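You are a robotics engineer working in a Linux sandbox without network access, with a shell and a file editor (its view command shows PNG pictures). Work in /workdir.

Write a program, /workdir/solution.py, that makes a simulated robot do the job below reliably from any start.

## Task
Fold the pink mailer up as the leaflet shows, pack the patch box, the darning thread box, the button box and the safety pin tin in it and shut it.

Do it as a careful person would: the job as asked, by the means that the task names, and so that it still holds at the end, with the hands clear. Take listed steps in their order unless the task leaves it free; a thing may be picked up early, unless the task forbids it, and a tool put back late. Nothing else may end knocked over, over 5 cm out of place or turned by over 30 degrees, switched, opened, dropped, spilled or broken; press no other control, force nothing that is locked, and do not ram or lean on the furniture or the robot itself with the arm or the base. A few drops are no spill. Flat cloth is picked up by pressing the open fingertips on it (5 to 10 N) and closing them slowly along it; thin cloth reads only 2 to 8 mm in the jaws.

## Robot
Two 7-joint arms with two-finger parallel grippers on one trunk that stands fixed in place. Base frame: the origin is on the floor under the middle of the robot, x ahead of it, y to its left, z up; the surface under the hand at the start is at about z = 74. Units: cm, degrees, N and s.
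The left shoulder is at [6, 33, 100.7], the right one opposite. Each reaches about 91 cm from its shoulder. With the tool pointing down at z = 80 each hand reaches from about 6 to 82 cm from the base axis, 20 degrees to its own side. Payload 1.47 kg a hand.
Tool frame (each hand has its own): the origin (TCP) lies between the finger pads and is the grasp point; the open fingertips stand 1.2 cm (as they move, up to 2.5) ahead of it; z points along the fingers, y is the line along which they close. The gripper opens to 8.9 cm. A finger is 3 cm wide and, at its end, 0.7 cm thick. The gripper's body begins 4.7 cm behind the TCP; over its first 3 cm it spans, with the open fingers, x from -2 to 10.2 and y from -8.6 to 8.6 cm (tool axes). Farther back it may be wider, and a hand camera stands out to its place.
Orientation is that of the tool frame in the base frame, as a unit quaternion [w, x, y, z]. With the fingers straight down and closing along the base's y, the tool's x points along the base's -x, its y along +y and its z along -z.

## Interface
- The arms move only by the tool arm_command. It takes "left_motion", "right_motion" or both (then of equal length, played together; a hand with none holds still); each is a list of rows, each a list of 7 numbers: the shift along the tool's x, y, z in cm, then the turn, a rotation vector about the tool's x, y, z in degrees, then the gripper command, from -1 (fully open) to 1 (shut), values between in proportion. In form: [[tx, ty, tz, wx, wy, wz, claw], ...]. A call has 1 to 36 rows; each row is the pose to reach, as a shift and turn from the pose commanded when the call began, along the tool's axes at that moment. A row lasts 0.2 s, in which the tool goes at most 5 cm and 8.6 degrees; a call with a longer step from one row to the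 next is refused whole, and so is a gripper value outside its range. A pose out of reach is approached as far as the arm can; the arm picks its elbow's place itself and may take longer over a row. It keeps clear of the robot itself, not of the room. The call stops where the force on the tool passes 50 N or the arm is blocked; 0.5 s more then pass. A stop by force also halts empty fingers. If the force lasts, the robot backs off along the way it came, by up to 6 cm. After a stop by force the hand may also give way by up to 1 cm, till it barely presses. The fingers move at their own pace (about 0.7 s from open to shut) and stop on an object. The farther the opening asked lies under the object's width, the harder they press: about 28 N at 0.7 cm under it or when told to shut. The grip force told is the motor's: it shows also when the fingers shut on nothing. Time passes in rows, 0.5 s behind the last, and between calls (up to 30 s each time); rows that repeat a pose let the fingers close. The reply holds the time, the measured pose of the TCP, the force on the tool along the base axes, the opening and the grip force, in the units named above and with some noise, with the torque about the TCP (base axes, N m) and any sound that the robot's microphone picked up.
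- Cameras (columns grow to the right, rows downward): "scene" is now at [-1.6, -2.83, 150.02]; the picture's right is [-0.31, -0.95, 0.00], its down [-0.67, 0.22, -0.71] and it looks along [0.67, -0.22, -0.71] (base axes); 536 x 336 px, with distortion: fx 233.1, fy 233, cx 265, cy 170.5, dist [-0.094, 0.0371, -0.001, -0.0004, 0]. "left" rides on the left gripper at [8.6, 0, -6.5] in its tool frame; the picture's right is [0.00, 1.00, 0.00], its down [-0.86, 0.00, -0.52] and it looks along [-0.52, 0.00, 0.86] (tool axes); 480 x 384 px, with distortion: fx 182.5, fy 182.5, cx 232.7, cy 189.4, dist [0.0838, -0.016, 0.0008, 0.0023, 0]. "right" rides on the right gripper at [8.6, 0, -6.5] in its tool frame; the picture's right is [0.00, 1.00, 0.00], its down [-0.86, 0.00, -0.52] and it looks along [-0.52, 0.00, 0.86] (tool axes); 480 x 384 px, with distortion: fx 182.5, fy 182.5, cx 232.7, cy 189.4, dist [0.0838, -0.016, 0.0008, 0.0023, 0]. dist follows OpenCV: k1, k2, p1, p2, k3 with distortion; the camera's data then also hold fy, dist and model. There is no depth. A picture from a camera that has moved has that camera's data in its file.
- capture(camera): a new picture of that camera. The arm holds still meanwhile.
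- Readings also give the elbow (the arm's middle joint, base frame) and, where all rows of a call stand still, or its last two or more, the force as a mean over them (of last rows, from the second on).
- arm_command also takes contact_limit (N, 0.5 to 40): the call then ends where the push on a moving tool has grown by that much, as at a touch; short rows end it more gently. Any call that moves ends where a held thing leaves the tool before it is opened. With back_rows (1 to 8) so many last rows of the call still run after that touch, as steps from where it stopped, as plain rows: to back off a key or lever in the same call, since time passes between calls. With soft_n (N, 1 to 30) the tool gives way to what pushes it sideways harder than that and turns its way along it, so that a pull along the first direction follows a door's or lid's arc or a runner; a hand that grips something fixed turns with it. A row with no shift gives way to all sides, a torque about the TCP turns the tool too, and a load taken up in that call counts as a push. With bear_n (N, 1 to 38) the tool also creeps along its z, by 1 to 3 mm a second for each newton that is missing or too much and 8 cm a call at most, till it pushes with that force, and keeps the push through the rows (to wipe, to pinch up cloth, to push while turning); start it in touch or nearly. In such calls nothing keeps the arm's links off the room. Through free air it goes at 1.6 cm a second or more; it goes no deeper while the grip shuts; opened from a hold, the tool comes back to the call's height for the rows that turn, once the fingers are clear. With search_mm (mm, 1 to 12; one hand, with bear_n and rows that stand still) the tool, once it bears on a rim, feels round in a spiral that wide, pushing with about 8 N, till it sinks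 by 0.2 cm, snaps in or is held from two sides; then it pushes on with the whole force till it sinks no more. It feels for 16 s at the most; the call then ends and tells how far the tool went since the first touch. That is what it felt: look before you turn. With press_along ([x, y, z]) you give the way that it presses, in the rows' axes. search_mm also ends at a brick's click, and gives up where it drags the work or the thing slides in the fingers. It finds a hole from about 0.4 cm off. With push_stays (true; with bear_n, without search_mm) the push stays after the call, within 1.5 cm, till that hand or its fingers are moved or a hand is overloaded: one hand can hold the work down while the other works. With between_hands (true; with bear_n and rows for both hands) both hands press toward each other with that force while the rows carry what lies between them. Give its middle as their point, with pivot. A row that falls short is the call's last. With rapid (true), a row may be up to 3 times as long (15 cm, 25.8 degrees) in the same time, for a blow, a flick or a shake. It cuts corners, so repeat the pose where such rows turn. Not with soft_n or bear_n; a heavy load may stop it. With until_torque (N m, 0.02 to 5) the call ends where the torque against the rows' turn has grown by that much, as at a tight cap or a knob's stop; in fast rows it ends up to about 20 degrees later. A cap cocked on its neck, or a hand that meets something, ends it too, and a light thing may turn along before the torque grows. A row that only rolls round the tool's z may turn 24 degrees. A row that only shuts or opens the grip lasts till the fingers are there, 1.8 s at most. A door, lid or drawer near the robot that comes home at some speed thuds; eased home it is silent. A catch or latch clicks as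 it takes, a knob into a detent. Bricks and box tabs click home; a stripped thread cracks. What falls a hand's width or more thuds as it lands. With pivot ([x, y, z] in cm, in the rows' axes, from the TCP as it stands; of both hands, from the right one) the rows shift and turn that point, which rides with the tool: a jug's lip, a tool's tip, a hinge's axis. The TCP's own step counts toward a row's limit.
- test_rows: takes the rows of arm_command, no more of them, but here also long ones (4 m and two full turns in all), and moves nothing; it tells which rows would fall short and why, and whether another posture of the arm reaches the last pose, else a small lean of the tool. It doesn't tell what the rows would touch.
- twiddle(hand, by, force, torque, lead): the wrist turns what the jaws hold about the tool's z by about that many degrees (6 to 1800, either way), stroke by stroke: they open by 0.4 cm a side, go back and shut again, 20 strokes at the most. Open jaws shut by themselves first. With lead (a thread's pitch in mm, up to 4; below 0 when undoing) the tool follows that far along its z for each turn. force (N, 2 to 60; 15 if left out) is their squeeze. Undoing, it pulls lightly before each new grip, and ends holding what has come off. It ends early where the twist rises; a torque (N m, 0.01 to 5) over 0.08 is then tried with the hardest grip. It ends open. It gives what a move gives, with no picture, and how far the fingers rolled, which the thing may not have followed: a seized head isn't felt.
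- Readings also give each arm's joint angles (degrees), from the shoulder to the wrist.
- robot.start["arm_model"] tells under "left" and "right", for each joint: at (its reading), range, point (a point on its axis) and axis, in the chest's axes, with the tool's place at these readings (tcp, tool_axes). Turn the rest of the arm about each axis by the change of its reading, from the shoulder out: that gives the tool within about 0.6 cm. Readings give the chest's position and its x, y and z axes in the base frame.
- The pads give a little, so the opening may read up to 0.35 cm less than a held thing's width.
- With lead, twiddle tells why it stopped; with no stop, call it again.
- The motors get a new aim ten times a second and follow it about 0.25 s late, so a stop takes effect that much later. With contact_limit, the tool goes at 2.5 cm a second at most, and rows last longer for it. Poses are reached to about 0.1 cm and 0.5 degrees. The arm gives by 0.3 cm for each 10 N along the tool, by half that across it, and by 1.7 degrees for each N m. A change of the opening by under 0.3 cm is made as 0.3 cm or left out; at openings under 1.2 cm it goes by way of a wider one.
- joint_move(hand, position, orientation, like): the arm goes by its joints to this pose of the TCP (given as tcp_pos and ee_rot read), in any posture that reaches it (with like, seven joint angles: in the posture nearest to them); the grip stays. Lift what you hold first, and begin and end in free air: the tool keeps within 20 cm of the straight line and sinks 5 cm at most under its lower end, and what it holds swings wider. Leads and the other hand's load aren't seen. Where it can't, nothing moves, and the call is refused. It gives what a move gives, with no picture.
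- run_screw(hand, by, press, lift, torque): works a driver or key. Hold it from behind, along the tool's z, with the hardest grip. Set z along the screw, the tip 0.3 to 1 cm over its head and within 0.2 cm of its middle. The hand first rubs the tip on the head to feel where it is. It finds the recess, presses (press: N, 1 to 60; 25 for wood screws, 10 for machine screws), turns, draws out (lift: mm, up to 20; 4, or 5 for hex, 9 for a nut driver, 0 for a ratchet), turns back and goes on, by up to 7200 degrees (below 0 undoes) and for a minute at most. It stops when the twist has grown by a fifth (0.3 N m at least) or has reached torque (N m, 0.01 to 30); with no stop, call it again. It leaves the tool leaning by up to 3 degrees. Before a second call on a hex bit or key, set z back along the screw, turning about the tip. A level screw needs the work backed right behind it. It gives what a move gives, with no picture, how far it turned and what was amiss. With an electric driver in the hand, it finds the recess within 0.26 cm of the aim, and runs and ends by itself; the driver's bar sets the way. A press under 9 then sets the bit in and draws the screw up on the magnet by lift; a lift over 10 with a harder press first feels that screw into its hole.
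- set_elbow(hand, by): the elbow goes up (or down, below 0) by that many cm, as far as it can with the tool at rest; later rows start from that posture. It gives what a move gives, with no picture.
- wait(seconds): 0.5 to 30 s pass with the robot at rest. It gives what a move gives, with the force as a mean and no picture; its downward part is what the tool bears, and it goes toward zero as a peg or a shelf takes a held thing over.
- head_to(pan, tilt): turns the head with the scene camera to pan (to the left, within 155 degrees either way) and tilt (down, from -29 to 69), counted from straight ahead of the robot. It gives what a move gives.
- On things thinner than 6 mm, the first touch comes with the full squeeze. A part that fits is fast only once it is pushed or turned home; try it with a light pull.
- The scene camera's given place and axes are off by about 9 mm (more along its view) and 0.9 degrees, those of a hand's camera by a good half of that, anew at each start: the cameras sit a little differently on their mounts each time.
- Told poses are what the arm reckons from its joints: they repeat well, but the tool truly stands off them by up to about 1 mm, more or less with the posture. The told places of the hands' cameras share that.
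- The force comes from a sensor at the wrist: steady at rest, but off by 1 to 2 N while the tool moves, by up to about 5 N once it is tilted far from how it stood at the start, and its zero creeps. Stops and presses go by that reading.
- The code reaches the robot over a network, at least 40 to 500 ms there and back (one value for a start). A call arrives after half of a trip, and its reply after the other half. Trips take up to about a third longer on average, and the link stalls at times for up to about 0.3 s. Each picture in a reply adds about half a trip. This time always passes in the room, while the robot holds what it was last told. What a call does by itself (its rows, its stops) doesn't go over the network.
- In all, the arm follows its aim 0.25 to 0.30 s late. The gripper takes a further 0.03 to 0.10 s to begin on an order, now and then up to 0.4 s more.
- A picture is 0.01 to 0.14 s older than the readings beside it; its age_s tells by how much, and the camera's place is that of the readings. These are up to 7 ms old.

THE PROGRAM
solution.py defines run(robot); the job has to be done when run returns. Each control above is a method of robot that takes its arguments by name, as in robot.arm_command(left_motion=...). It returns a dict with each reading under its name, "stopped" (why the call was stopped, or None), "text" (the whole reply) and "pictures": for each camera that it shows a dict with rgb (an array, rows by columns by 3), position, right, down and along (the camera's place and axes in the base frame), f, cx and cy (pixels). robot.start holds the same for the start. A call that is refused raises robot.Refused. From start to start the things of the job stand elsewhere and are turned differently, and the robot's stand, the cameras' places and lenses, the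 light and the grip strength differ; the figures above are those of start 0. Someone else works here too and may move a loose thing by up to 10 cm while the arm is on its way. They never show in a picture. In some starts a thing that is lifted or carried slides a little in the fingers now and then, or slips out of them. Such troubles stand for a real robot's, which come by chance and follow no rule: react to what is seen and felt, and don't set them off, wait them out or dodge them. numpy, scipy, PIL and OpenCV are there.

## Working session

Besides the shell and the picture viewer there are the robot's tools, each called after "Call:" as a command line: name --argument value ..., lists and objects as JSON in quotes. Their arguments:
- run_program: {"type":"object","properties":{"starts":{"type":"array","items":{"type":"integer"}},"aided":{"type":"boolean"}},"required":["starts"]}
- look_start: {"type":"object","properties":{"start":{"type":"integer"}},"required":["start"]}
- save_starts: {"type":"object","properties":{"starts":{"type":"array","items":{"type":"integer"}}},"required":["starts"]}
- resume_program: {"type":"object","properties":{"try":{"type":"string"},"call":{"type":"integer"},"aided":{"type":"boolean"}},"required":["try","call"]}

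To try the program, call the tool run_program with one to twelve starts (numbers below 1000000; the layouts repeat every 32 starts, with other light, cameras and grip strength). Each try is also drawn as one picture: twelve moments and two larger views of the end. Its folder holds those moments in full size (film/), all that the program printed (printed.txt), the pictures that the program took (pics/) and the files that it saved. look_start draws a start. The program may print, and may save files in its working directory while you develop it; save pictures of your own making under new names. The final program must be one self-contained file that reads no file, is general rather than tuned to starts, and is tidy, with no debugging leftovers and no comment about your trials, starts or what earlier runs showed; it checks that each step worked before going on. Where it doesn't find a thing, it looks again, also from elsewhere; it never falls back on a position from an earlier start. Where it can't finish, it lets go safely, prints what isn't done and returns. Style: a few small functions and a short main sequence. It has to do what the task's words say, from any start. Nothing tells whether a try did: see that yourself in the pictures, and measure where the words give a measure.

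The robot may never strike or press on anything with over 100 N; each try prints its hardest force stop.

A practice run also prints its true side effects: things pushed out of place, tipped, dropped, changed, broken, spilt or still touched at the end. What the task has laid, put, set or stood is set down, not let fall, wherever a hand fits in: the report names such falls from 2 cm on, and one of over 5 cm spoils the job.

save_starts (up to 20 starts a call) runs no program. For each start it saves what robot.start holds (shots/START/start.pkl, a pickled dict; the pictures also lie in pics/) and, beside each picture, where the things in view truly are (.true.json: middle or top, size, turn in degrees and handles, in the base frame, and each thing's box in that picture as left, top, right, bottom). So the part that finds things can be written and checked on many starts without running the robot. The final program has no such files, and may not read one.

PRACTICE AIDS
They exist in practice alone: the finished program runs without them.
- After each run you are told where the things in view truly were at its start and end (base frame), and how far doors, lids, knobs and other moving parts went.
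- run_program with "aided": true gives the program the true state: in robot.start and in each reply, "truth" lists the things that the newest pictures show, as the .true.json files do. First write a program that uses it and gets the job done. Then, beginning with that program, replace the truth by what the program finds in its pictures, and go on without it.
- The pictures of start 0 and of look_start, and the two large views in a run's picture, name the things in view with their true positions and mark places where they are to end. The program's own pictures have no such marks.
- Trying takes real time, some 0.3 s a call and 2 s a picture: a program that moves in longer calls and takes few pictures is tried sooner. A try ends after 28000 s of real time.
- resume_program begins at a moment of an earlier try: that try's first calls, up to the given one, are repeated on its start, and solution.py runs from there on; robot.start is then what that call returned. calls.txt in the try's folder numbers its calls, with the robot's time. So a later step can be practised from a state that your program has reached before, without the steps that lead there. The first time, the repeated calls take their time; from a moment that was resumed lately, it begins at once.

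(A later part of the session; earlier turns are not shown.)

```bash
cd /workdir; ls; wc -l dev/*.py; cat dev/core.py
```

```text
__pycache__
dev
final.py
mk.sh
old
pics
runs
shots
solution.py
start0
tmp
    5 dev/an.py
  190 dev/core.py
  171 dev/dbg.py
   10 dev/e1.py
   31 dev/e10.py
   23 dev/e11.py
   22 dev/e2.py
   34 dev/e3.py
   33 dev/e4.py
   39 dev/e5.py
   23 dev/e6.py
   35 dev/e7.py
   22 dev/e8.py
   28 dev/e9.py
    9 dev/elb.py
    9 dev/held.py
  111 dev/lay.py
  112 dev/lib0.py
   47 dev/main.py
   13 dev/mont.py
   40 dev/s1.py
  230 dev/sight.py
  366 dev/steps.py
   12 dev/sum.py
    0 dev/t.py
   20 dev/t_all.py
   12 dev/t_pack.py
    6 dev/tr.py
   18 dev/vi.py
   27 dev/vw.py
 1698 total
import re
from collections import namedtuple
from contextlib import suppress

import cv2
import numpy as np
from scipy.ndimage import map_coordinates
from scipy.optimize import least_squares
from scipy.spatial.transform import Rotation

TABLE = 74.0
DOWN = np.diag([-1.0, 1.0, -1.0])
UP = np.eye(7)[2]
POSTURE = (0, -10, 0, 130, 20, 65, -80)
OVER_BLANK, BEFORE_BOX = (-1, 25, 19, 0, 35, 270), (-10, 17, 19, 0, 30, 270)


class Failed(Exception):
    """A step did not have its effect."""


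def check(condition, trouble):
    if not condition:
        raise Failed(trouble)


def turn(axis, degrees):
    return Rotation.from_euler(axis, degrees, degrees=True).as_matrix()


def cs(degrees):
    return np.array([np.cos(np.radians(degrees)), np.sin(np.radians(degrees))])


def wrapped(degrees):
    return (degrees + 180) % 360 - 180


def fingertip(width):
    """How far the fingertips stand ahead of the TCP at this opening."""
    link = np.arccos((width / 2 - 0.9) / 5.5) - np.radians(49.85)
    return 1.2 + 3.5465 * np.sin(link) + 4.2039 * (np.cos(link) - 1)


def attitude(lean_x, lean_y, spin):
    """Tool axes with the wrist leaning toward +x and +y and the camera at the bearing spin."""
    return Rotation.from_rotvec([-lean_y, lean_x, 0], degrees=True).as_matrix() @ turn('z', spin - 180) @ DOWN


def tool_pose(way):
    axes = attitude(*way[3:6])
    return way[:3] - axes[:, 2] * fingertip(way[6]), axes


class Hand:
    """One arm. A waypoint is (fingertip x, y, z, lean x, lean y, spin, opening)."""

    def __init__(self, cell, name):
        self.cell, self.name = cell, name
        self.side = 1 if name == 'left' else -1
        self.opening = float(self.read('width'))

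    def read(self, key):
        return np.array(self.cell.last[f'{self.name}_{key}'], float)

    def pose(self):
        return self.read('tcp_pos'), Rotation.from_quat(np.roll(self.read('ee_rot'), -1)).as_matrix()

    def here(self):
        """The measured pose as a waypoint in the base frame, with the opening last asked."""
        place, axes = self.pose()
        up = -axes[:2, 2]
        lean = up / max(np.linalg.norm(up), 1e-9) * np.degrees(np.arccos(np.clip(-axes[2, 2], -1, 1)))
        flat = attitude(*lean, 0).T @ axes
        spin = np.degrees(np.arctan2(-flat[1, 0], flat[0, 0]))
        wound = self.side * (self.read('joint angles')[6] + 350)
        spin += 360 * round((wound - spin) / 360)
        return np.array([*(place + axes[:, 2] * fingertip(self.opening)), *lean, spin, self.opening])

    def height(self):
        return self.here()[2] - TABLE

    def way(self, frame, x, y, z, lean_x, lean_y, spin, width):
        """A waypoint given in a frame on the table, with y and spin counted toward this hand's own side."""
        flat = turn('z', frame[2])[:2, :2]
        return np.array([*(frame[:2] + flat @ [x, self.side * y]), TABLE + z,
                         *(flat @ [lean_x, self.side * lean_y]), frame[2] + self.side * spin, width])

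    def steps(self, ways, speed):
        """Waypoints one row apart, along straight legs from here through these."""
        out, last = [], self.here()
        for way in ways:
            shift = np.linalg.norm(tool_pose(way)[0] - tool_pose(last)[0]) / speed
            count = int(max(1, np.ceil(max(shift, np.linalg.norm((way - last)[3:6]) / 7.5))))
            out += [last + (way - last) * k / count for k in range(1, count + 1)]
            last = way
        return out

    def rows(self, ways):
        place, axes = self.pose()
        rows = []
        for way in ways:
            to_place, to_axes = tool_pose(way)
            twist = Rotation.from_matrix(axes.T @ to_axes).as_rotvec(degrees=True)
            rows.append([*(axes.T @ (to_place - place)), *twist, np.clip(1 - 2 * way[6] / 8.9, -1, 1)])
        return np.array(rows).tolist()

    def follow(self, ways, speed=4.0, **options):
        """Play the waypoints at that many cm a row; tells whether a touch ended the move."""
        todo = self.steps(ways, speed)
        while todo:
            part = (todo + todo[-1:])[:36]
            reply = self.cell.call('arm_command', **{f'{self.name}_motion': self.rows(part)}, **options)
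            stop = reply['stopped'] or ''
            row = re.search(r'in row (\d+)', stop)
            done = max(int(row[1]) - 2, 0) if row else len(part)
            self.opening = part[:done + 1][-1][6]
            if 'as was asked' in stop:
                return True
            check(not stop or 'left the tool' in stop, stop)
            todo = self.steps(todo[done:], 4.0)
        check(options or np.linalg.norm((self.here() - ways[-1])[:3]) < 4, f'the {self.name} hand fell short')
        return False

    def go(self, *spots, speed=4.0, **options):
        """Follow waypoints given in the mailer's frame."""
        return self.follow([self.way(self.cell.frame, *spot) for spot in spots], speed, **options)

    def bear(self, ways, force, along=(0, 0, -1), **options):
        """Follow the waypoints while pushing with that force along a direction of the base frame."""
        self.follow(ways, 1.0, bear_n=force, press_along=(self.pose()[1].T @ along).tolist(), **options)

    def press(self, force):
        """Bear straight down and ease off any side load; the push stays until the hand moves again."""
        self.bear([self.here()] * 4, force, push_stays=True)
        for _ in range(6):
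            way = self.here()
            way[:2] += self.read('contact_force')[:2] / 12
            self.bear([way] * 4, force, push_stays=True)
            if self.read('contact_force')[2] > 0.6 * force:
                return
        raise Failed(f'the {self.name} hand finds nothing to bear on')

    def open(self, width, lift=0.1):
        """Open the fingers where they are."""
        way = self.here() + lift * UP
        way[:3] += self.pose()[1][:, 2] * (fingertip(width) - fingertip(self.opening))
        way[6] = width
        self.follow([way] * 3)

    def rise(self, height):
        if self.height() < height - 1:
            self.follow([self.here() + (height - self.height()) * UP])

    def park(self, higher=0):
        """Wait beside the mailer, the camera looking at it and the elbow over the shoulder."""
        way = self.way(self.cell.frame, *self.cell.lookout, self.opening) + higher * UP
        if abs(self.here() - way).max() > 3:
            self.rise(14)
            place, axes = tool_pose(way)
            reply = self.cell.call('joint_move', hand=self.name, position=place.tolist(), like=POSTURE,
                                   orientation=np.roll(Rotation.from_matrix(axes).as_quat(), 1).tolist())
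            check(not reply['stopped'], reply['stopped'])

    def view(self):
        return self.cell.view(self.name)


class Cell:
    """The robot, and what is known of the mailer: its frame (x, y, yaw), its outline and where to see that from."""

    def __init__(self, robot):
        self.robot, self.last = robot, robot.start
        self.hands = self.left, self.right = Hand(self, 'left'), Hand(self, 'right')
        self.left.other, self.right.other = self.right, self.left
        self.mounts = {camera: np.zeros(6) for camera in ('left', 'right', 'scene')}
        self.frame, self.outline, self.lookout = np.array([50.0, 0, 0]), BLANK, OVER_BLANK

    def call(self, control, **arguments):
        try:
            self.last = {**self.last, **getattr(self.robot, control)(**arguments)}
        except self.robot.Refused as refusal:
            raise Failed(f'a move was refused: {refusal}') from None
        return self.last

    def wait(self, seconds):
        self.call('wait', seconds=seconds)

    def view(self, camera):
        return View(self.call('capture', camera=camera)['pictures'][camera], self.mounts[camera])
```

```bash
cd /workdir; cat dev/sight.py
```

```text
# ---------------------------------------------------------------- seeing

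Shape = namedtuple('Shape', 'tint points normals heights')
PINK, SHADED_PINK = (0.12, 0.35), (0.22, 0.27)


def shape(tint, *edges):
    """An outline to look for. Each edge is (x0, y0, x1, y1, height), with the thing on its right."""
    points, normals, heights = [], [], []
    for *ends, height in edges:
        first, second = np.reshape(ends, (2, 2))
        length = np.linalg.norm(second - first)
        for share in np.linspace(0, 1, int(length / 0.6) + 3)[1:-1]:
            points.append(first + share * (second - first))
            normals.append((second - first)[::-1] * [-1, 1] / length)
            heights.append(height)
    return Shape(np.array(tint), np.array(points), np.array(normals), np.array(heights))


def mirrored(edges):
    return [(x1, -y1, x0, -y0, height) for x0, y0, x1, y1, height in edges]


def prism(tint, corners, height):
    return shape(tint, *[(*corners[k - 1], *corners[k], height) for k in range(len(corners))])


def block(tint, length, width, height):
    return prism(tint, np.array([(1, 1), (1, -1), (-1, -1), (-1, 1)]) * (length / 2, width / 2), height)


def placed(points, poses):
    """Points of a thing's own frame as seen from the base frame, for one pose (x, y, yaw) or many."""
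    poses = np.asarray(poses, float)[..., None, :]
    cos, sin = cs(poses[..., 2])
    x, y = np.transpose(points)[:2]
    return np.stack([poses[..., 0] + cos * x - sin * y, poses[..., 1] + sin * x + cos * y], -1)


def grid(*axes):
    return np.stack(np.meshgrid(*axes, indexing='ij'), -1).reshape(-1, len(axes))


class View:
    """A picture. Colours are kept as log red/green, log blue/green and log green, less those of the table."""

    def __init__(self, picture, mount):
        self.picture, self.mount = picture, mount
        logs = np.log(cv2.GaussianBlur(np.float32(picture['rgb']), (0, 0), 0.6) + 4)
        self.colours = np.dstack([logs[..., 0] - logs[..., 1], logs[..., 2] - logs[..., 1], logs[..., 1]])
        seen = self.colour(grid(np.arange(35, 80), np.arange(-50, 50)), 0)
        brown = seen[(seen[:, 0] - seen[:, 1] > 0.38) & (seen[:, 1] > -0.7) & (seen[:, 0] < 0.45)]
        self.colours -= np.median(brown, 0) if len(brown) > 20 else (0.21, -0.3, 4.6)

    def camera(self):
        """Place and axes of the camera, corrected by how it sits on its mount."""
        axes = np.transpose([self.picture[key] for key in ('right', 'down', 'along')])
        return (self.picture['position'] + axes @ self.mount[:3],
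                axes @ Rotation.from_rotvec(self.mount[3:], degrees=True).as_matrix())

    def rays(self, spots, height):
        place, axes = self.camera()
        level = np.broadcast_to(TABLE + height, spots.shape[:-1])[..., None]
        return (np.concatenate([spots, level], -1) - place) @ axes

    def colour(self, spots, height):
        """The colours seen at these x, y and heights over the table; NaN where out of view."""
        rays, lens = self.rays(spots, height), self.picture
        x, y = np.moveaxis(rays[..., :2] / np.maximum(rays[..., 2:], 1e-3), -1, 0)
        k1, k2, p1, p2, _ = lens['dist']
        r = np.minimum(x * x + y * y, 4)
        gain = 1 + k1 * r + k2 * r * r
        column = lens['cx'] + lens['f'] * (x * gain + 2 * p1 * x * y + p2 * (r + 2 * x * x))
        row = lens['cy'] + lens['fy'] * (y * gain + 2 * p2 * x * y + p1 * (r + 2 * y * y))
        return np.stack([map_coordinates(self.colours[..., k], [row, column], order=1, cval=np.nan)
                         for k in range(3)], -1)

    def outline(self, thing, poses):
        """Points, normals and heights of the silhouette: a side that faces the camera shows its foot."""
        points = placed(thing.points, poses)
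        normals = placed(thing.points + thing.normals, poses) - points
        facing = ((self.camera()[0][:2] - points) * normals).sum(-1) > 0
        return points, normals, np.where(facing, 0.1, thing.heights)


def is_table(colour):
    return (np.hypot(colour[..., 0], colour[..., 1]) < 0.15) & (colour[..., 2] > -1.3)


def is_tinted(colour, tint):
    along = colour[..., :2] @ tint / np.dot(tint, tint)
    off = np.linalg.norm(colour[..., :2] - along[..., None] * tint, axis=-1) / np.linalg.norm(tint)
    return (along > 0.6) & (along < 2) & (off < 0.45 * along) & (colour[..., 2] > -1.3)


def search(views, thing, poses):
    """The one of these poses at which most of the outline has the thing's colour within and table without."""
    inner = placed(0.8 * thing.points[::len(thing.points) // 3], poses)
    poses = poses[np.any([is_tinted(view.colour(inner, thing.heights.mean()), thing.tint) for view in views], (0, 2))]
    if not len(poses):
        return None
    few = Shape(thing.tint, *[part[::1 + len(part) // 40] for part in thing[1:]])
    margin = 0.4 + 0.03 * abs(thing.points).max()
    score = 0
    for view in views:
        points, normals, heights = view.outline(few, poses)
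        score += (is_tinted(view.colour(points - margin * normals, heights), thing.tint)
                  * is_table(view.colour(points + margin * normals, heights))).mean(1)
    return poses[score.argmax()]


def edges(view, thing, pose, reach):
    """Where the picture shows the outline, within reach of this pose: camera rays, heights and point numbers."""
    points, normals, heights = view.outline(thing, pose)
    steps = np.linspace(reach, -reach - 0.5, 48)
    colours = view.colour(points[:, None] + steps[:, None] * normals[:, None], heights[:, None])
    outside = colours[:, :4].mean(1)
    share = (colours - outside[:, None])[..., :2] @ thing.tint / (thing.tint @ thing.tint)
    first, each = (share > 0.5).argmax(1), np.arange(len(points))
    deeper = first + int(np.ceil(0.45 / (steps[0] - steps[1])))
    good = is_table(outside) & (first > 3) & (deeper < 48) & is_tinted(colours[each, deeper % 48], thing.tint)
    each, first = each[good], first[good]
    over = (share[each, first] - 0.5) / (share[each, first] - share[each, first - 1])
    offset = steps[first] + np.nan_to_num(over) * (steps[0] - steps[1])
    return view.rays(points[each] + offset[:, None] * normals[each], heights[each]), heights[each], each


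def misfit(view, thing, pose, rays, heights, each):
    place, axes = view.camera()
    rays = rays @ axes.T
    hits = place[:2] + rays[:, :2] * ((TABLE + heights - place[2]) / rays[:, 2])[:, None]
    own = (hits - pose[:2]) @ turn('z', pose[2])[:2, :2]
    return ((own - thing.points[each]) * thing.normals[each]).sum(1)


def fit(views, thing, pose, mounts=()):
    """Refine a pose, and with it these camera mounts. Also tells which points agree in which view."""
    def errors(values):
        for k, mount in enumerate(mounts):
            mount[:] = values[3 + 6 * k:9 + 6 * k]
        parts = [misfit(view, thing, values[:3], *seen) for view, seen in zip(views, found)]
        return np.concatenate([*parts, 0.02 * (values[:3] - pose), 0.1 * values[3:]])

    values = np.concatenate([pose, *mounts])
    for reach in (2.5, 1.5, 0.8, 0.8):
        found = [edges(view, thing, values[:3], reach) for view in views]
        values = least_squares(errors, values, loss='cauchy', f_scale=reach / 8).x
    errors(values)
    agreeing = np.zeros((len(views), len(thing.points)), bool)
    for row, view, seen in zip(agreeing, views, found):
        row[seen[2]] = abs(misfit(view, thing, values[:3], *seen)) < 0.3
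    return values[:3], agreeing


def spot(views, thing, poses):
    """The pose of a thing in these views, near one of these poses, or None."""
    pose = search(views, thing, poses)
    if pose is not None:
        pose, agreeing = fit(views, thing, pose)
        if agreeing.any(0).mean() > 0.05 + 0.3 * len(views):
            return np.array([*pose[:2], wrapped(pose[2])])


def likeness(view, item, poses, blur):
    """How much of an item's top and foot falls on edges of the picture and has the item's colour within."""
    points, normals, heights = view.outline(item, poses)
    steps = [view.colour(points + blur * normals, height) - view.colour(points - blur * normals, height)
             for height in (heights, item.heights)]
    sharp = np.tanh(2.5 * np.nan_to_num(np.linalg.norm(steps, axis=-1))).mean(0)
    return (sharp * is_tinted(view.colour(points - max(blur, 0.3) * normals, item.heights), item.tint)).mean(1)


def spot_item(view, item, poses):
    """The pose of an item in this view, near one of these poses, or None."""
    pose = search([view], item, poses)
    if pose is not None:
        for blur in (0.6, 0.25, 0.12):
            poses = pose + blur / 3 * grid(range(-6, 7), range(-6, 7), range(-120, 121, 15))
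            scores = likeness(view, item, poses, blur)
            pose = poses[scores.argmax()]
        if scores.max() > 0.42:
            return pose


CHAIN = [(-5.3, 14.4, -5.3, 17, 0.3), (-4.9, 17.8, -4.6, 25.2, 0.3), (-4.5, 25.3, -1.4, 25.3, 0.3),
         (1.4, 25.3, 4.5, 25.3, 0.3), (4.6, 25.2, 4.9, 17.8, 0.3), (5.3, 17, 5.3, 14.4, 0.3)]
FLAPS = [(-12.8, 1.3, -12.8, 8.8, 0.3), (-10.9, 13.7, -5.8, 13.7, 0.3), (5.8, 13.7, 10.9, 13.7, 0.3),
         (23.2, 7.75, 27.8, 7.75, 0.3), (29.85, 5.7, 29.85, 0, 0.3)]
FACE = [(-5.28, -9, -5.28, -1.5, 7.8), (-5.28, 1.5, -5.28, 9, 7.8)]
FLANK = [(-5.2, 9.47, 5, 9.47, 7.85)]
BLANK = shape(PINK, *CHAIN, *FLAPS, *mirrored(CHAIN + FLAPS))
CHAINS = shape(PINK, *CHAIN, *mirrored(CHAIN))
HALF_BOX = shape(SHADED_PINK, *FACE, *FLANK, *mirrored(CHAIN))
BOX = shape(SHADED_PINK, *FACE, *FLANK, *mirrored(FLANK))

ITEMS = {
    'patch box': block((-0.42, 0.68), 9.0, 5.2, 1.6),
    'darning thread box': block((-0.75, -0.1), 8.5, 5.0, 1.7),
    'button box': block((-0.16, 0.23), 7.0, 4.4, 1.6),
    'safety pin tin': prism((-0.02, -0.95), 2.42 * cs(np.arange(0, -360, -15)).T, 1.6),
}

NEARBY = grid(np.arange(-12, 12.1, 1.5), np.arange(-12, 12.1, 1.5), np.arange(-30, 31, 5))
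ANYWHERE = grid(np.arange(30, 80, 2), np.arange(-30, 31, 2), np.arange(-180, 180, 6))


def locate(c, poses, hands):
    """Look at the mailer with these hands, if need be from higher up. Gives its pose and the views."""
    for higher in (0, 9):
        for hand in hands:
            hand.park(higher)
        views = [hand.view() for hand in hands]
        pose = spot(views, c.outline, poses)
        if pose is not None:
            return pose, views
    raise Failed('the mailer is not in sight')


def look(c, hands=None):
    """Take up the mailer's frame anew. Gives the views of these hands, or of both."""
    c.frame, views = locate(c, c.frame + NEARBY, hands or c.hands)
    return views


def pink_at(c, view, xs, ys, height):
    """The share of these points of the mailer's frame at which the view shows card."""
    colours = view.colour(placed(grid(xs, ys), c.frame), height)
    return (is_tinted(colours, PINK) | is_tinted(colours, SHADED_PINK)).mean()
```

```bash
cd /workdir; cat dev/lay.py dev/main.py
```

```text
# ---------------------------------------------------------------- laying the blank square

MIDDLE = np.array([4.0, 0.0])
SPREAD = 15
PUSH_AT = [(-12.8, 3, 1, 0), (-12.8, 7.5, 1, 0), (-9.5, 13.7, 0, -1), (9.5, 13.7, 0, -1), (-5.3, 16.2, 1, 0),
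           (5.3, 16.2, -1, 0), (-4.7, 23, 1, 0), (4.7, 23, -1, 0), (3, 25.3, 0, -1), (26.3, 7.75, 0, -1), (29.85, 1, -1, 0)]
SURVEY = [(-8, 5, 22, 0, 0, 180), (-4, 10, 26, 0, 30, 270), (-8, 8, 24, -25, 0, 360), (0, 22, 14, 0, 35, 270)]


def stand_by(c, blank):
    """Set the frame that the hands wait in to where they see this blank well."""
    middle = placed([MIDDLE], blank)[0]
    c.frame = np.array([np.clip(middle[0], 47, 55), np.clip(middle[1], -10, 10), 0])


def survey(c):
    """Look at the blank from several sides, which also tells how the hand cameras sit. Gives pose and views."""
    sightings = (spot([c.view(camera)], BLANK, ANYWHERE) for camera in ('scene', 'left', 'right'))
    stand_by(c, next((pose for pose in sightings if pose is not None), np.zeros(3)))
    blank, views = locate(c, ANYWHERE, c.hands)
    stand_by(c, blank)
    for hand in c.hands:
        for place in SURVEY:
            hand.go((*place, 8.9))
            views.append(hand.view())
        hand.park()
    blank, agreeing = fit(views, BLANK, blank, [c.mounts['left'], c.mounts['right']])
    check(agreeing.mean(1).min() > 0.15, 'the blank moved while it was looked at')
    return blank, views


def clear_space(views, blank):
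    """The near, far, right and left bounds of the bare table round the blank."""
    spots = grid(np.arange(15, 105), np.arange(-60, 60))
    colours = np.array([view.colour(spots, 0) for view in views])
    taken = ~(is_table(colours) | is_tinted(colours, PINK)).any(0)
    x, y = spots[cv2.medianBlur(np.uint8(taken).reshape(90, -1), 3).ravel() > 0].T
    middle = placed([MIDDLE], blank)[0]
    near = x[(abs(y - middle[1]) < 18) & (x < middle[0] - 10)].max(initial=15) + 0.5
    far = x[(abs(y - middle[1]) < 18) & (x > middle[0] + 10)].min(initial=105) - 0.5
    beside = y[(x > near + 4) & (x < far - 8)] - middle[1]
    return (near, far, middle[1] + beside[beside < -15].max(initial=-45),
            middle[1] + beside[beside > 15].min(initial=45))


def work_place(space):
    """In good reach, with most of the front wall on the table and room for the hands at both sides."""
    near, far, right, left = space
    room = max((left - right) / 2 - 31, 0)
    return np.array([max(near + 10.5, min(46, far - 34)), np.clip(0, *((left + right) / 2 + [-room, room])), 0])


def pushed(poses, pushes):
    """Where the blank comes to lie; a push is (x, y, way x, way y, length) in the blank's own frame."""
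    x, y, way_x, way_y, length = np.moveaxis(pushes, -1, 0)
    lever = (x - MIDDLE[0]) * way_y - y * way_x
    slide = length * SPREAD ** 2 / (SPREAD ** 2 + lever ** 2)
    swing = np.degrees(slide * lever / SPREAD ** 2)
    shift = MIDDLE[0] * (1 - np.exp(1j * np.radians(swing))) + slide * (way_x + 1j * way_y) * np.exp(0.5j * np.radians(swing))
    shift = shift * np.exp(1j * np.radians(poses[..., 2]))
    return poses + np.stack(np.broadcast_arrays(shift.real, shift.imag, swing), -1)


def best_push(blank, goal, space):
    """The first of the two pushes on its edges that bring the blank nearest to the goal."""
    near, far, right, left = space
    half = np.array([(*edge, length) for edge in PUSH_AT for length in (1, 2, 3.5, 5.5, 8, 11)])
    pushes = np.vstack([half, half * [1, -1, 1, -1, 1]])

    def after(poses):
        ends = pushed(poses[..., None, :], pushes)
        x, y = np.moveaxis(placed(pushes[:, :2] - 4 * pushes[:, 2:4], poses), -1, 0)
        barred = (x < near) | (x > far - 9) | (y < right + 1) | (y > left - 1) | (np.hypot(x - 6, abs(y) - 33) > 69)
        x, y = np.moveaxis(placed(BLANK.points[::8], ends), -1, 0)
        crowding = np.max([x - far + 2, right - y, y - left, 0 * x], (0, -1))
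        miss = np.linalg.norm(placed([MIDDLE], ends) - placed([MIDDLE], goal), axis=-1)[..., 0]
        return ends, miss + 0.2 * abs(wrapped(ends[..., 2] - goal[2])) + 2 * crowding + 100 * barred

    ends, first = after(blank)
    return pushes[(0.4 * first + np.minimum(after(ends)[1].min(1), first)).argmin()]


def push_blank(c, blank, push):
    """Set shut fingers on the table behind an edge and push it along."""
    poses = pushed(blank, push * [[1, 1, 1, 1, share] for share in (0, 0, 0.33, 0.67, 1, 1)])
    finger = np.array([placed([push[:2] - back * push[2:4]], pose)[0]
                       for back, pose in zip((2.6, 1.5, 1.5, 1.5, 1.5, 2), poses)])
    hand = c.left if finger[0, 1] > 0 else c.right
    spins = hand.side * (poses[:, 2] + np.degrees(np.arctan2(push[3], push[2])))
    spins += (spins.mean() - 215) % 180 + 215 - spins.mean()
    path = [hand.way([*place, 0], 0, 0, 0.08, 0, 0, spin, 0) for place, spin in zip(finger, spins)]
    hand.follow([path[0] + 8 * UP, path[0] + 1.5 * UP])
    if not hand.follow(path[:1], 0.5, contact_limit=8) or hand.height() < 0.2:
        hand.follow(path[1:], 1)


def lay_square(c):
    """Push the blank by its edges until it lies square in front of the robot."""
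    blank, views = survey(c)
    space = clear_space(views, blank)
    goal = work_place(space)
    for _ in range(25):
        if abs(goal - blank)[:2].max() < 1.6 and abs(wrapped(blank[2])) < 4:
            c.frame = np.array([*blank[:2], wrapped(blank[2])])
            return
        push_blank(c, blank, best_push(blank, goal, space))
        blank, _ = locate(c, ANYWHERE, c.hands)
        stand_by(c, blank)
    raise Failed('the blank does not come to lie square')


# ---------------------------------------------------------------- the job

def let_go(c):
    """Open the hands and take them up and aside."""
    for hand in sorted(c.hands, key=Hand.height, reverse=True):
        with suppress(Failed):
            if hand.read('gripper_force') > 5 and hand.read('width') > 0.1:
                hand.open(min(hand.read('width') + 1.5, 8.9))
            hand.rise(19)
            hand.park()


def attempt(c, name, step, *arguments):
    """Do a step, if need be again after a new look; tells whether it worked."""
    for count in range(4):
        try:
            if count and step is not lay_square:
                look(c)
            step(c, *arguments)
            return True
        except Failed as trouble:
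            print(f'Trouble trying to {name}: {trouble}.')
            let_go(c)
    return False


def plan(c):
    return [('lay the blank square', lay_square),
            ('start the front and back creases', start_creases),
            ('raise the back wall', raise_back),
            ('raise the front wall', raise_front),
            *[(f'fold the {hand.name} ears', fold_ears, hand) for hand in c.hands],
            *[(f'fold and latch the {hand.name} side', fold_side, hand) for hand in c.hands],
            *[(f'pack the {name}', pack, name) for name in ITEMS],
            *[(f'fold the {hand.name} wing', fold_wing, hand) for hand in c.hands],
            ('fold the tuck flap', fold_flap),
            ('shut the lid', shut_lid)]


def run(robot):
    c = Cell(robot)
    todo = plan(c)
    while todo and attempt(c, *todo[0]):
        todo.pop(0)
    print('Not done: ' + '; '.join(step[0] for step in todo) if todo else 'The mailer is folded, packed and shut.')
```

```bash
cd /workdir; cat dev/steps.py
```

```text
# ---------------------------------------------------------------- front and back walls

FRONT, BACK, SIDE, RIM = 5.13, 5.16, 9.32, 7.85
HOLD = (0, 35, 270)


def pin(hand, x, y, width):
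    """Hold the flat card down with open fingers."""
    hand.rise(10)
    hand.go((x, y, 10, *HOLD, width))
    hand.go((x, y, 3, *HOLD, width), (x, y, 1.7, *HOLD, width), speed=2.5)
    hand.press(32)


def lift_front_edge(hand):
    """Swing front wall and base up by the friction of one pad and lay them back; their creases keep a bend."""
    def place(advance, z):
        return (-8.355 + advance + 17.8 - np.sqrt(17.8 ** 2 - z ** 2), 3, z + 0.2, -2.6, 0, 270, 8.9)

    inward = np.array([*cs(hand.cell.frame[2]), 0])
    touch = hand.way(hand.cell.frame, *place(0, 0))
    for _ in range(3):
        hand.go(place(-3.6, 9))
        hand.go(place(-1.3, 2), place(-1.2, 0), speed=1.5)
        hand.bear([hand.way(hand.cell.frame, *place(-1.2, 0.07))] * 14, 8, inward)
        start = (hand.here() - touch)[:3] @ inward
        hand.go(*[place(start + 0.15 * min(z, 1) + 0.01 * z, z) for z in (0.2, 0.4, 0.7, *range(1, 13))])
        held = hand.read('contact_force') @ inward < -2.5
        hand.go(*[place(start, z) for z in (12, 10, 8, 6, 4)], place(-2.5, 4), speed=2)
        if held:
            return
    raise Failed('the front edge does not come up')


def behind_front(angle, y):
    """Shut fingers against the outer face of the front wall when it stands at this angle."""
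    x, z = np.array([-FRONT, 0.15]) + 6.3 * cs(180 - angle) + 0.6 * cs(270 - angle)
    return (x, y, max(z, 0.7), -40, 0, 270, 0)


def behind_lid(angle, radius=21.5):
    """Shut fingers against the outer face of back wall and lid when they stand at this angle."""
    x, z = np.array([BACK, 0.15]) + radius * cs(angle) + (0.3 + 1.5 * cs(angle)[1]) * cs(angle - 90)
    return (x, np.interp(angle, [15, 30], [6, 4]), max(z, 0.7), np.interp(angle, [10, 40], [-12, 0]),
            np.interp(angle, [5, 25, 100, 130], [45, 80, 80, 15]), 360, 0)


def start_creases(c):
    """Bend the front and the back crease so that a finger gets under front wall and lid."""
    hand = c.left
    hand.go((-12, 8, 14, -2.6, 0, 270, 8.9))
    pin(hand.other, 9.3, 0, 4.5)
    c.outline = CHAINS
    lift_front_edge(hand)
    hand.go((-16, 3, 6, -40, 0, 270, 0), (-14.5, 3, 0.7, -40, 0, 270, 0), behind_front(0, 3))
    pin(hand.other, 0, 3, 2)
    hand.go(*[behind_front(angle, 3) for angle in range(10, 81, 10)], speed=1.5)
    bending = hand.read('contact_force')
    hand.go(behind_front(50, 3), (-15, 3, 7, -40, 0, 270, 0))
    check(np.linalg.norm(bending - hand.read('contact_force')) > 1.2, 'the finger missed the front wall')
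    hand.go((-12, 12, 16, 0, 0, 270, 0))


def raise_back(c):
    """Bend the back wall so far over that it springs back to upright."""
    hand = c.left
    if hand.other.height() > 3:
        pin(hand.other, 0, 3, 2)
    look(c, [hand])
    hand.go((10, 22, 16, 0, 45, 360, 0), (26, 13, 10, -12, 45, 360, 0), (26, 10, 0.7, -12, 45, 360, 0), behind_lid(0))
    hand.go(*[behind_lid(angle) for angle in range(10, 71, 10)], speed=2)
    hand.go(*[behind_lid(angle) for angle in range(60, 19, -10)])
    view, = look(c, [hand.other])
    check(pink_at(c, view, [25], [-5, -3, -1], 6.5) > 0.5, 'the finger missed the lid')
    pin(hand.other, 0, 20, 8)
    hand.go(*[behind_lid(angle) for angle in range(30, 131, 10)], behind_lid(134), speed=2)
    hand.go(behind_lid(133, 8), (1.2, 4, 5.5, 0, 15, 360, 0), speed=2)
    hand.go((0.4, 4, 3.2, 0, 15, 360, 0), speed=0.5)
    for _ in range(14):
        hand.follow([hand.here() + max(2.9 - hand.height(), -0.25 * (hand.read('contact_force')[2] < 21)) * UP])
    hand.go(behind_lid(130, 9), *[behind_lid(angle) for angle in range(130, 69, -10)], (14, 20, 22, 0, 45, 360, 0), speed=2)
    check(min(pink_at(c, view, [17, 18], [0], 0) for view in look(c)) < 0.6, 'the back wall does not stand')


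def raise_front(c):
    """Bend the front wall so far over that it springs back to upright."""
    hand = c.left
    pin(hand.other, 0, 20, 8)
    hand.go((-14, 14, 16, -10, 0, 270, 0), (-15, -3, 9, -40, 0, 270, 0), (-14.5, -3, 1.5, -40, 0, 270, 0),
            behind_front(10, -3))
    hand.go(*[behind_front(angle, -3) for angle in range(20, 146, 5)], speed=1.5)
    hand.press(13)
    c.wait(10)
    hand.go(*[behind_front(angle, -3) for angle in range(130, 59, -10)], (-12, 6, 12, -40, 0, 270, 0),
            (-8, 22, 16, *HOLD, 0))
    check(max(pink_at(c, view, [-8.5], [-5, 0, 5], 0) for view in look(c)) < 0.5, 'the front wall does not stand')


# ---------------------------------------------------------------- ears and side walls

def pinch_front(hand):
    """Hold the box by its front wall, upright and down on the table."""
    hand.go((-FRONT - 0.5, 14, 16, *HOLD, 6), (-FRONT - 0.5, 4.3, 14, *HOLD, 6))
    hand.go((-FRONT - 0.5, 4.3, 5, *HOLD, 6), (-FRONT, 4.3, 5, *HOLD, 3), speed=2)
    hand.go(*[(-FRONT, 4.3, 5, *HOLD, width) for width in (2, 1.5, 1, 0.5, 0, 0, 0)])
    check(0.15 < hand.read('width') < 0.5, 'the front wall is not between the fingers')
    hand.press(7)


def fold_ear(hand, end):
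    """Push the ear at this end (-1 front, 1 back) far into the box, so that it springs back to square."""
    pose = (0, 45, 540, 0)
    path = [(11, 15), (11, 11.2), (9.2, 11.7)] if end > 0 else [(9.5, 15), (9, 12.3)]
    path += [(FRONT + 1.5, 9.46) + 3.6 * cs(90 + angle) + 0.15 * cs(angle) for angle in range(-24, 76, 12)]
    path += [(1.7, 9.6), (1.6, 7.5), (1.6, 6.1)]
    spots = [(end * x, y, 1.1, *pose) for x, y in path]
    hand.go((end * 10, 19, 6, *pose), spots[0])
    hand.go(*spots[1:], speed=1)
    hand.cell.wait(3)
    hand.go((end * 1.6, 12, 1.5, *pose), (end * 1.6, 18, 5, *pose), speed=2)


def fold_ears(c, hand):
    pinch_front(hand.other)
    hand.go((-8, 22, 16, 0, 45, 360, 0), (-8, 22, 16, 0, 45, 540, 0))
    for end in (-1, 1):
        fold_ear(hand, end)
    hand.go((-4, 22, 16, 0, 45, 540, 0), (-4, 22, 16, 0, 45, 360, 0))
    hand.other.open(5)
    view = look(c)[c.hands.index(hand)]
    check(pink_at(c, view, [-5.9, 6.4], hand.side * np.array([11, 12]), 0) < 0.3, 'an ear still sticks out')


def behind_side(angle):
    """Fingers against the outer face of the inner side wall, which rolls over the outer one from 90 degrees on."""
    hinge, radius = ((SIDE, 0.15), 13.3) if angle <= 90 else ((SIDE, RIM), 5.6)
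    pose = (np.interp(angle, [60, 100], [0, -10]), np.interp(angle, [60, 100, 150], [40, 10, 0]),
            np.interp(angle, [60, 120], [270, 180]))
    width = np.interp(angle, [120, 180], [0, 6])
    normal = cs(angle - 90)
    gap = 0.15 + abs(normal @ attitude(*pose)[1:, :2]) @ [1.5, 0.65]
    y, z = hinge + radius * cs(angle) + gap * normal
    return (-1, y + width / 2, z, *pose, width)


def press_tabs(hand):
    """Press on the top of a side wall with the roots of the fingers; tells whether its tabs went home."""
    hand.go(*[(-0.3, 9, hand.height() + 0.1, -10, 0, 180, 2)] * 3)
    hand.go((-0.3, 9, 2.2, -10, 0, 180, 2))
    hand.bear([hand.here()] * 8, 12)
    latched = 'click' in hand.cell.last['text'] or hand.height() < 1.45
    hand.open(3.5, 0.5)
    return latched


def latch_side(hand):
    """Squeeze the inner wall against the outer one, deeper each time, until its tabs click into the base."""
    hand.go((-0.3, 7.2, 3.7, -10, 0, 180, 6), speed=0.7)
    for z in (3.7, 2.6, 2.3, 2.0):
        for widths in (np.linspace(hand.opening, 2, 8), np.linspace(2, 1.5, 8), np.linspace(1.5, 0, 8)):
            hand.go(*[(-0.3, 9.5 - max(width, 1) / 2, z, -10, 0, 180, width) for width in widths])
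        hand.cell.wait(2)
        check(hand.read('width') > 0.7, 'the side wall is not between the fingers')
        if hand.read('width') > 1.5:
            hand.open(3)
        elif press_tabs(hand):
            return
    raise Failed('the tabs do not click home')


def fold_side(c, hand):
    """Tip the box to get under this side, raise the outer wall and roll the inner one over the ears."""
    holder = hand.other
    pinch_front(holder)
    level = holder.here()
    holder.follow([level + holder.way(c.frame, 0, 1.15, 0.93, 0, 12, 0, 0) - holder.way(c.frame, *[0] * 7)], 0.3)
    hand.go((-2, 26, 16, 0, 40, 270, 0), (-1, 27.5, 8, 0, 40, 270, 0), (-1, 27.2, 3.3, 0, 40, 270, 0))
    hand.go(behind_side(20), behind_side(30), speed=1.5)
    holder.follow([level], 0.3)
    holder.press(7)
    hand.go(*[behind_side(angle) for angle in range(40, 91, 10)], speed=2)
    hand.go(*[behind_side(angle) for angle in range(100, 181, 10)], speed=1)
    latch_side(hand)
    hand.rise(14)
    hand.go((-3, 20, 16, 0, 10, 240, 2))
    holder.open(5)
    c.outline, c.lookout = HALF_BOX if hand is c.left else BOX, BEFORE_BOX
    look(c)


# ---------------------------------------------------------------- packing

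CARRY = (-10, 0, 180)
ON_TABLE = grid(np.arange(28, 82), np.arange(-64, 65), np.arange(0, 180, 15))
SEARCH_FROM = [(8, 30, 22, 10, 0, 210), (16, 24, 20, -10, 20, 330), (-8, 26, 24, 0, 10, 270)]


def find_item(c, item, first):
    """Look for an item over both sides of the table, from several places."""
    for place in SEARCH_FROM:
        for hand in (first, first.other):
            hand.go((*place, 8.9))
            pose = spot_item(hand.view(), item, ON_TABLE)
            hand.park()
            if pose is not None:
                return pose
    raise Failed('it is not in sight')


def across(hand, item, pose):
    """The frame in which to grip an item, turned so that the camera keeps off the box."""
    lowest = 35 if abs(pose[1] - hand.cell.frame[1]) > 29 else 125
    turned = 55 if item is ITEMS['safety pin tin'] else (hand.side * pose[2] - lowest) % 180
    return np.array([*pose[:2], hand.side * (lowest + turned)])


def pick_up(hand, item, pose):
    """Come down on an item, looking again on the way, and grip it. Gives the frame that it lay in."""
    width = 2 * abs(item.points[:, 1]).max()
    for z in (14, 8, 3.5):
        for _ in range(4):
            frame = across(hand, item, pose)
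            hand.follow([hand.way(frame, 0, 0, z, *CARRY, width + 2.5)], 3)
            last, pose = pose, spot_item(hand.view(), item, pose + grid(range(-12, 13), range(-12, 13), range(0, 180, 10)))
            check(pose is not None, 'it is not where it was')
            if np.linalg.norm((pose - last)[:2]) < 1.5:
                break
            hand.rise(8)
    frame = across(hand, item, pose)
    hand.follow([hand.way(frame, 0, 0, 2.6, *CARRY, width + 1.3)], 1.5)
    check(not hand.follow([hand.way(frame, 0, 0, 0.55, *CARRY, width + 1.3)], 0.5, contact_limit=5),
          'a finger came down on something')
    hand.follow([hand.way(frame, 0, 0, 0.55, *CARRY, width + more) for more in (0.6, 0, -1, -1, -1)])
    check(abs(hand.read('width') - width) < 0.4, 'the grip missed it')
    return frame


def set_down(hand, frame, x, level):
    """Lower what the hand holds until it bears; lets go and tells so only if that is at this level."""
    width, hold = hand.read('width'), hand.opening
    if not hand.follow([hand.way(frame, x, 0, level + 1.6, *CARRY, hold)], 0.5, contact_limit=5):
        hand.follow([hand.way(frame, x, 0, level - 0.2, *CARRY, hold)], 0.3, contact_limit=3)
    if hand.height() < level + 1.2:
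        hand.open(width + 1, 0.05)
        return True
    return False


def pack(c, name):
    """Lay an item in the middle of the box, on those that are in it."""
    item, before = ITEMS[name], list(ITEMS).index(name)
    pose = find_item(c, item, c.hands[before % 2])
    hand = c.left if pose[1] > c.frame[1] else c.right
    home = pick_up(hand, item, pose)
    width, hold = hand.read('width'), hand.opening
    way_in = [hand.way(home, 0, 0, 10.5, *CARRY, hold), hand.way(c.frame, -7, 21, 11, -10, 0, 235, hold),
              hand.way(c.frame, -3, 5, 11, *CARRY, hold), hand.way(c.frame, 0.35, 0, 10.5, *CARRY, hold)]
    for way in way_in:
        hand.follow([way], 2.5)
        check(abs(hand.read('width') - width) < 0.4, 'it slipped out of the fingers')
    placed_well = set_down(hand, c.frame, 0.35, 0.3 + 1.63 * before)
    hand.rise(11.5)
    if not placed_well:
        hand.follow(way_in[::-1], 2.5)
        set_down(hand, home, 0, 0.3)
        raise Failed('it does not go into the box')
    hand.go((-4, 4, 14, *CARRY, hand.opening), (-8, 20, 16, -10, 0, 250, 6))
    look(c)


# ---------------------------------------------------------------- the lid

def hold_rim(hand):
    """Hold the box down by the rim of its front wall."""
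    pose = (-25, 0, 180, 8)
    hand.go((-8, 18, 18, -10, 10, 240, 8), (-8, 10, 16, *pose), (-FRONT, 1, 11, *pose))
    hand.go((-FRONT, 1, 8.5, *pose), speed=1.5)
    hand.press(20)
    check(abs(hand.height() - RIM) < 0.8, 'the hand does not bear on the rim')


def leave_rim(hand):
    hand.rise(14)
    hand.go((-8, 18, 18, -10, 10, 240, 8))


def round_wing(angle):
    """One finger behind the lid, the other one on the wing when it is bent by this angle."""
    x, y = np.array([BACK, 8.22]) + np.interp(angle, [110, 160], [5.3, 3.4]) * cs(90 + angle) + 0.15 * cs(angle)
    front = x + np.interp(angle, [70, 90], [0.65, 0])
    back = BACK + np.interp(angle, [90, 135], [2, 0.15])
    return ((front + back) / 2, y + 0.75, 11.7, 0, 60, 450, back - front)


def fold_wing(c, hand):
    """Bend a wing almost onto the lid, so that it springs back to square."""
    hold_rim(hand.other)
    hand.go((1, 23, 18, 0, 35, 360, 1), (9, 20, 15, 0, 60, 450, 1), (8.5, 14.3, 11.7, 0, 60, 450, 1))
    hand.go(*[round_wing(angle) for angle in (*range(0, 140, 10), *range(140, 161, 5))], speed=1)
    c.wait(3)
    hand.go(*[round_wing(angle) for angle in range(150, 79, -10)], (3.5, 19, 14, 0, 60, 450, 7), speed=2)
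    hand.go((0, 24, 18, 0, 35, 360, 6))
    leave_rim(hand.other)
    view = look(c)[c.hands.index(hand)]
    check(pink_at(c, view, [BACK], hand.side * np.array([12.5, 13.5]), 13) < 0.5, 'the wing still sticks out')


def on_flap(angle, width, y=5.2):
    """Level fingers about the tuck flap when it is bent by this angle."""
    lid = np.interp(angle, [0, 20], [0, 8])
    x, z = np.array([BACK, RIM]) + 9.96 * cs(90 + lid) + 4.3 * cs(90 + lid + angle)
    return (x, y, z, 0, 90, 450 - lid - angle, width)


def fold_flap(c):
    hand = c.left
    hold_rim(hand.other)
    hand.go((2, 22, 20, 0, 50, 380, 5), on_flap(0, 5, 16), on_flap(0, 5), speed=3)
    hand.go(*[on_flap(0, width) for width in (4, 3, 2, 1, 0, 0, 0)])
    check(0.15 < hand.read('width') < 0.5, 'the flap is not between the fingers')
    hand.go(*[on_flap(angle, 0) for angle in range(5, 91, 5)])
    c.wait(3)
    check(hand.read('width') > 0.15, 'the flap slipped out of the fingers')
    hand.go(*[on_flap(angle, 0) for angle in range(80, 49, -10)], *[on_flap(50, 3)] * 3, on_flap(50, 3, 16))
    hand.go((-4, 24, 22, 0, 30, 360, 7))
    leave_rim(hand.other)
    look(c)


def astride_flap(lid, flap, width=5):
    """Open fingers over the crease between lid and flap, one on each, when they are at these angles."""
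    x, z = np.array([BACK, RIM]) + 9.96 * cs(90 + lid) + 0.15 / cs(flap / 2)[0] * cs(lid + flap / 2)
    back, front = np.tan(np.radians([lid, 180 - lid - flap]))
    depth = width / (back + front)
    return (x + depth * back - width / 2, 0, z - depth, 0, 0, 270, width)


def on_lid(lid):
    """The rear one of the open fingers on the lid when it is at this angle."""
    x, z = np.array([BACK, RIM]) + 4.3 * cs(90 + lid) + 0.15 * cs(lid)
    width = np.interp(lid, [62, 80], [5, 8])
    return (x - width / 2, 0, z, 0, 0, 270, width)


def shut_lid(c):
    """Lead the flap in behind the front wall and press the lid home."""
    hand = c.left
    hand.go((-2, 16, 27, 0, 0, 270, 7), (3.5, 0, 26, 0, 0, 270, 7))
    hand.go((3.2, 0, 18, 0, 0, 270, 7), speed=1.5)
    for lid, flap in ((8, 92), (14, 97), (20, 104), (28, 112), (36, 120), (44, 126), (50, 128), (56, 127), (62, 121)):
        hand.go(astride_flap(lid, flap), speed=1)
    for lid in range(68, 93, 6):
        hand.go(on_lid(lid), speed=1)
    hand.rise(18)
    hand.go((-3.5, 0, 18, 0, 0, 180, 8), (-3.5, 0, 9.5, 0, 0, 180, 8), speed=2.5)
    hand.press(12)
    check(hand.height() < RIM + 0.3, 'the lid does not go down')
    c.wait(10)
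    hand.rise(14)
    hand.go((-3, 20, 16, 0, 10, 240, 6))
    left, right = look(c)
    outside = (pink_at(c, left, [-1, 0, 1], [12], RIM), pink_at(c, right, [-1, 0, 1], [-12], RIM),
               pink_at(c, left, [-6.5], [0, 3, 6], 0))
    check(max(outside) < 0.5, 'a wing or the flap is outside the box')
```

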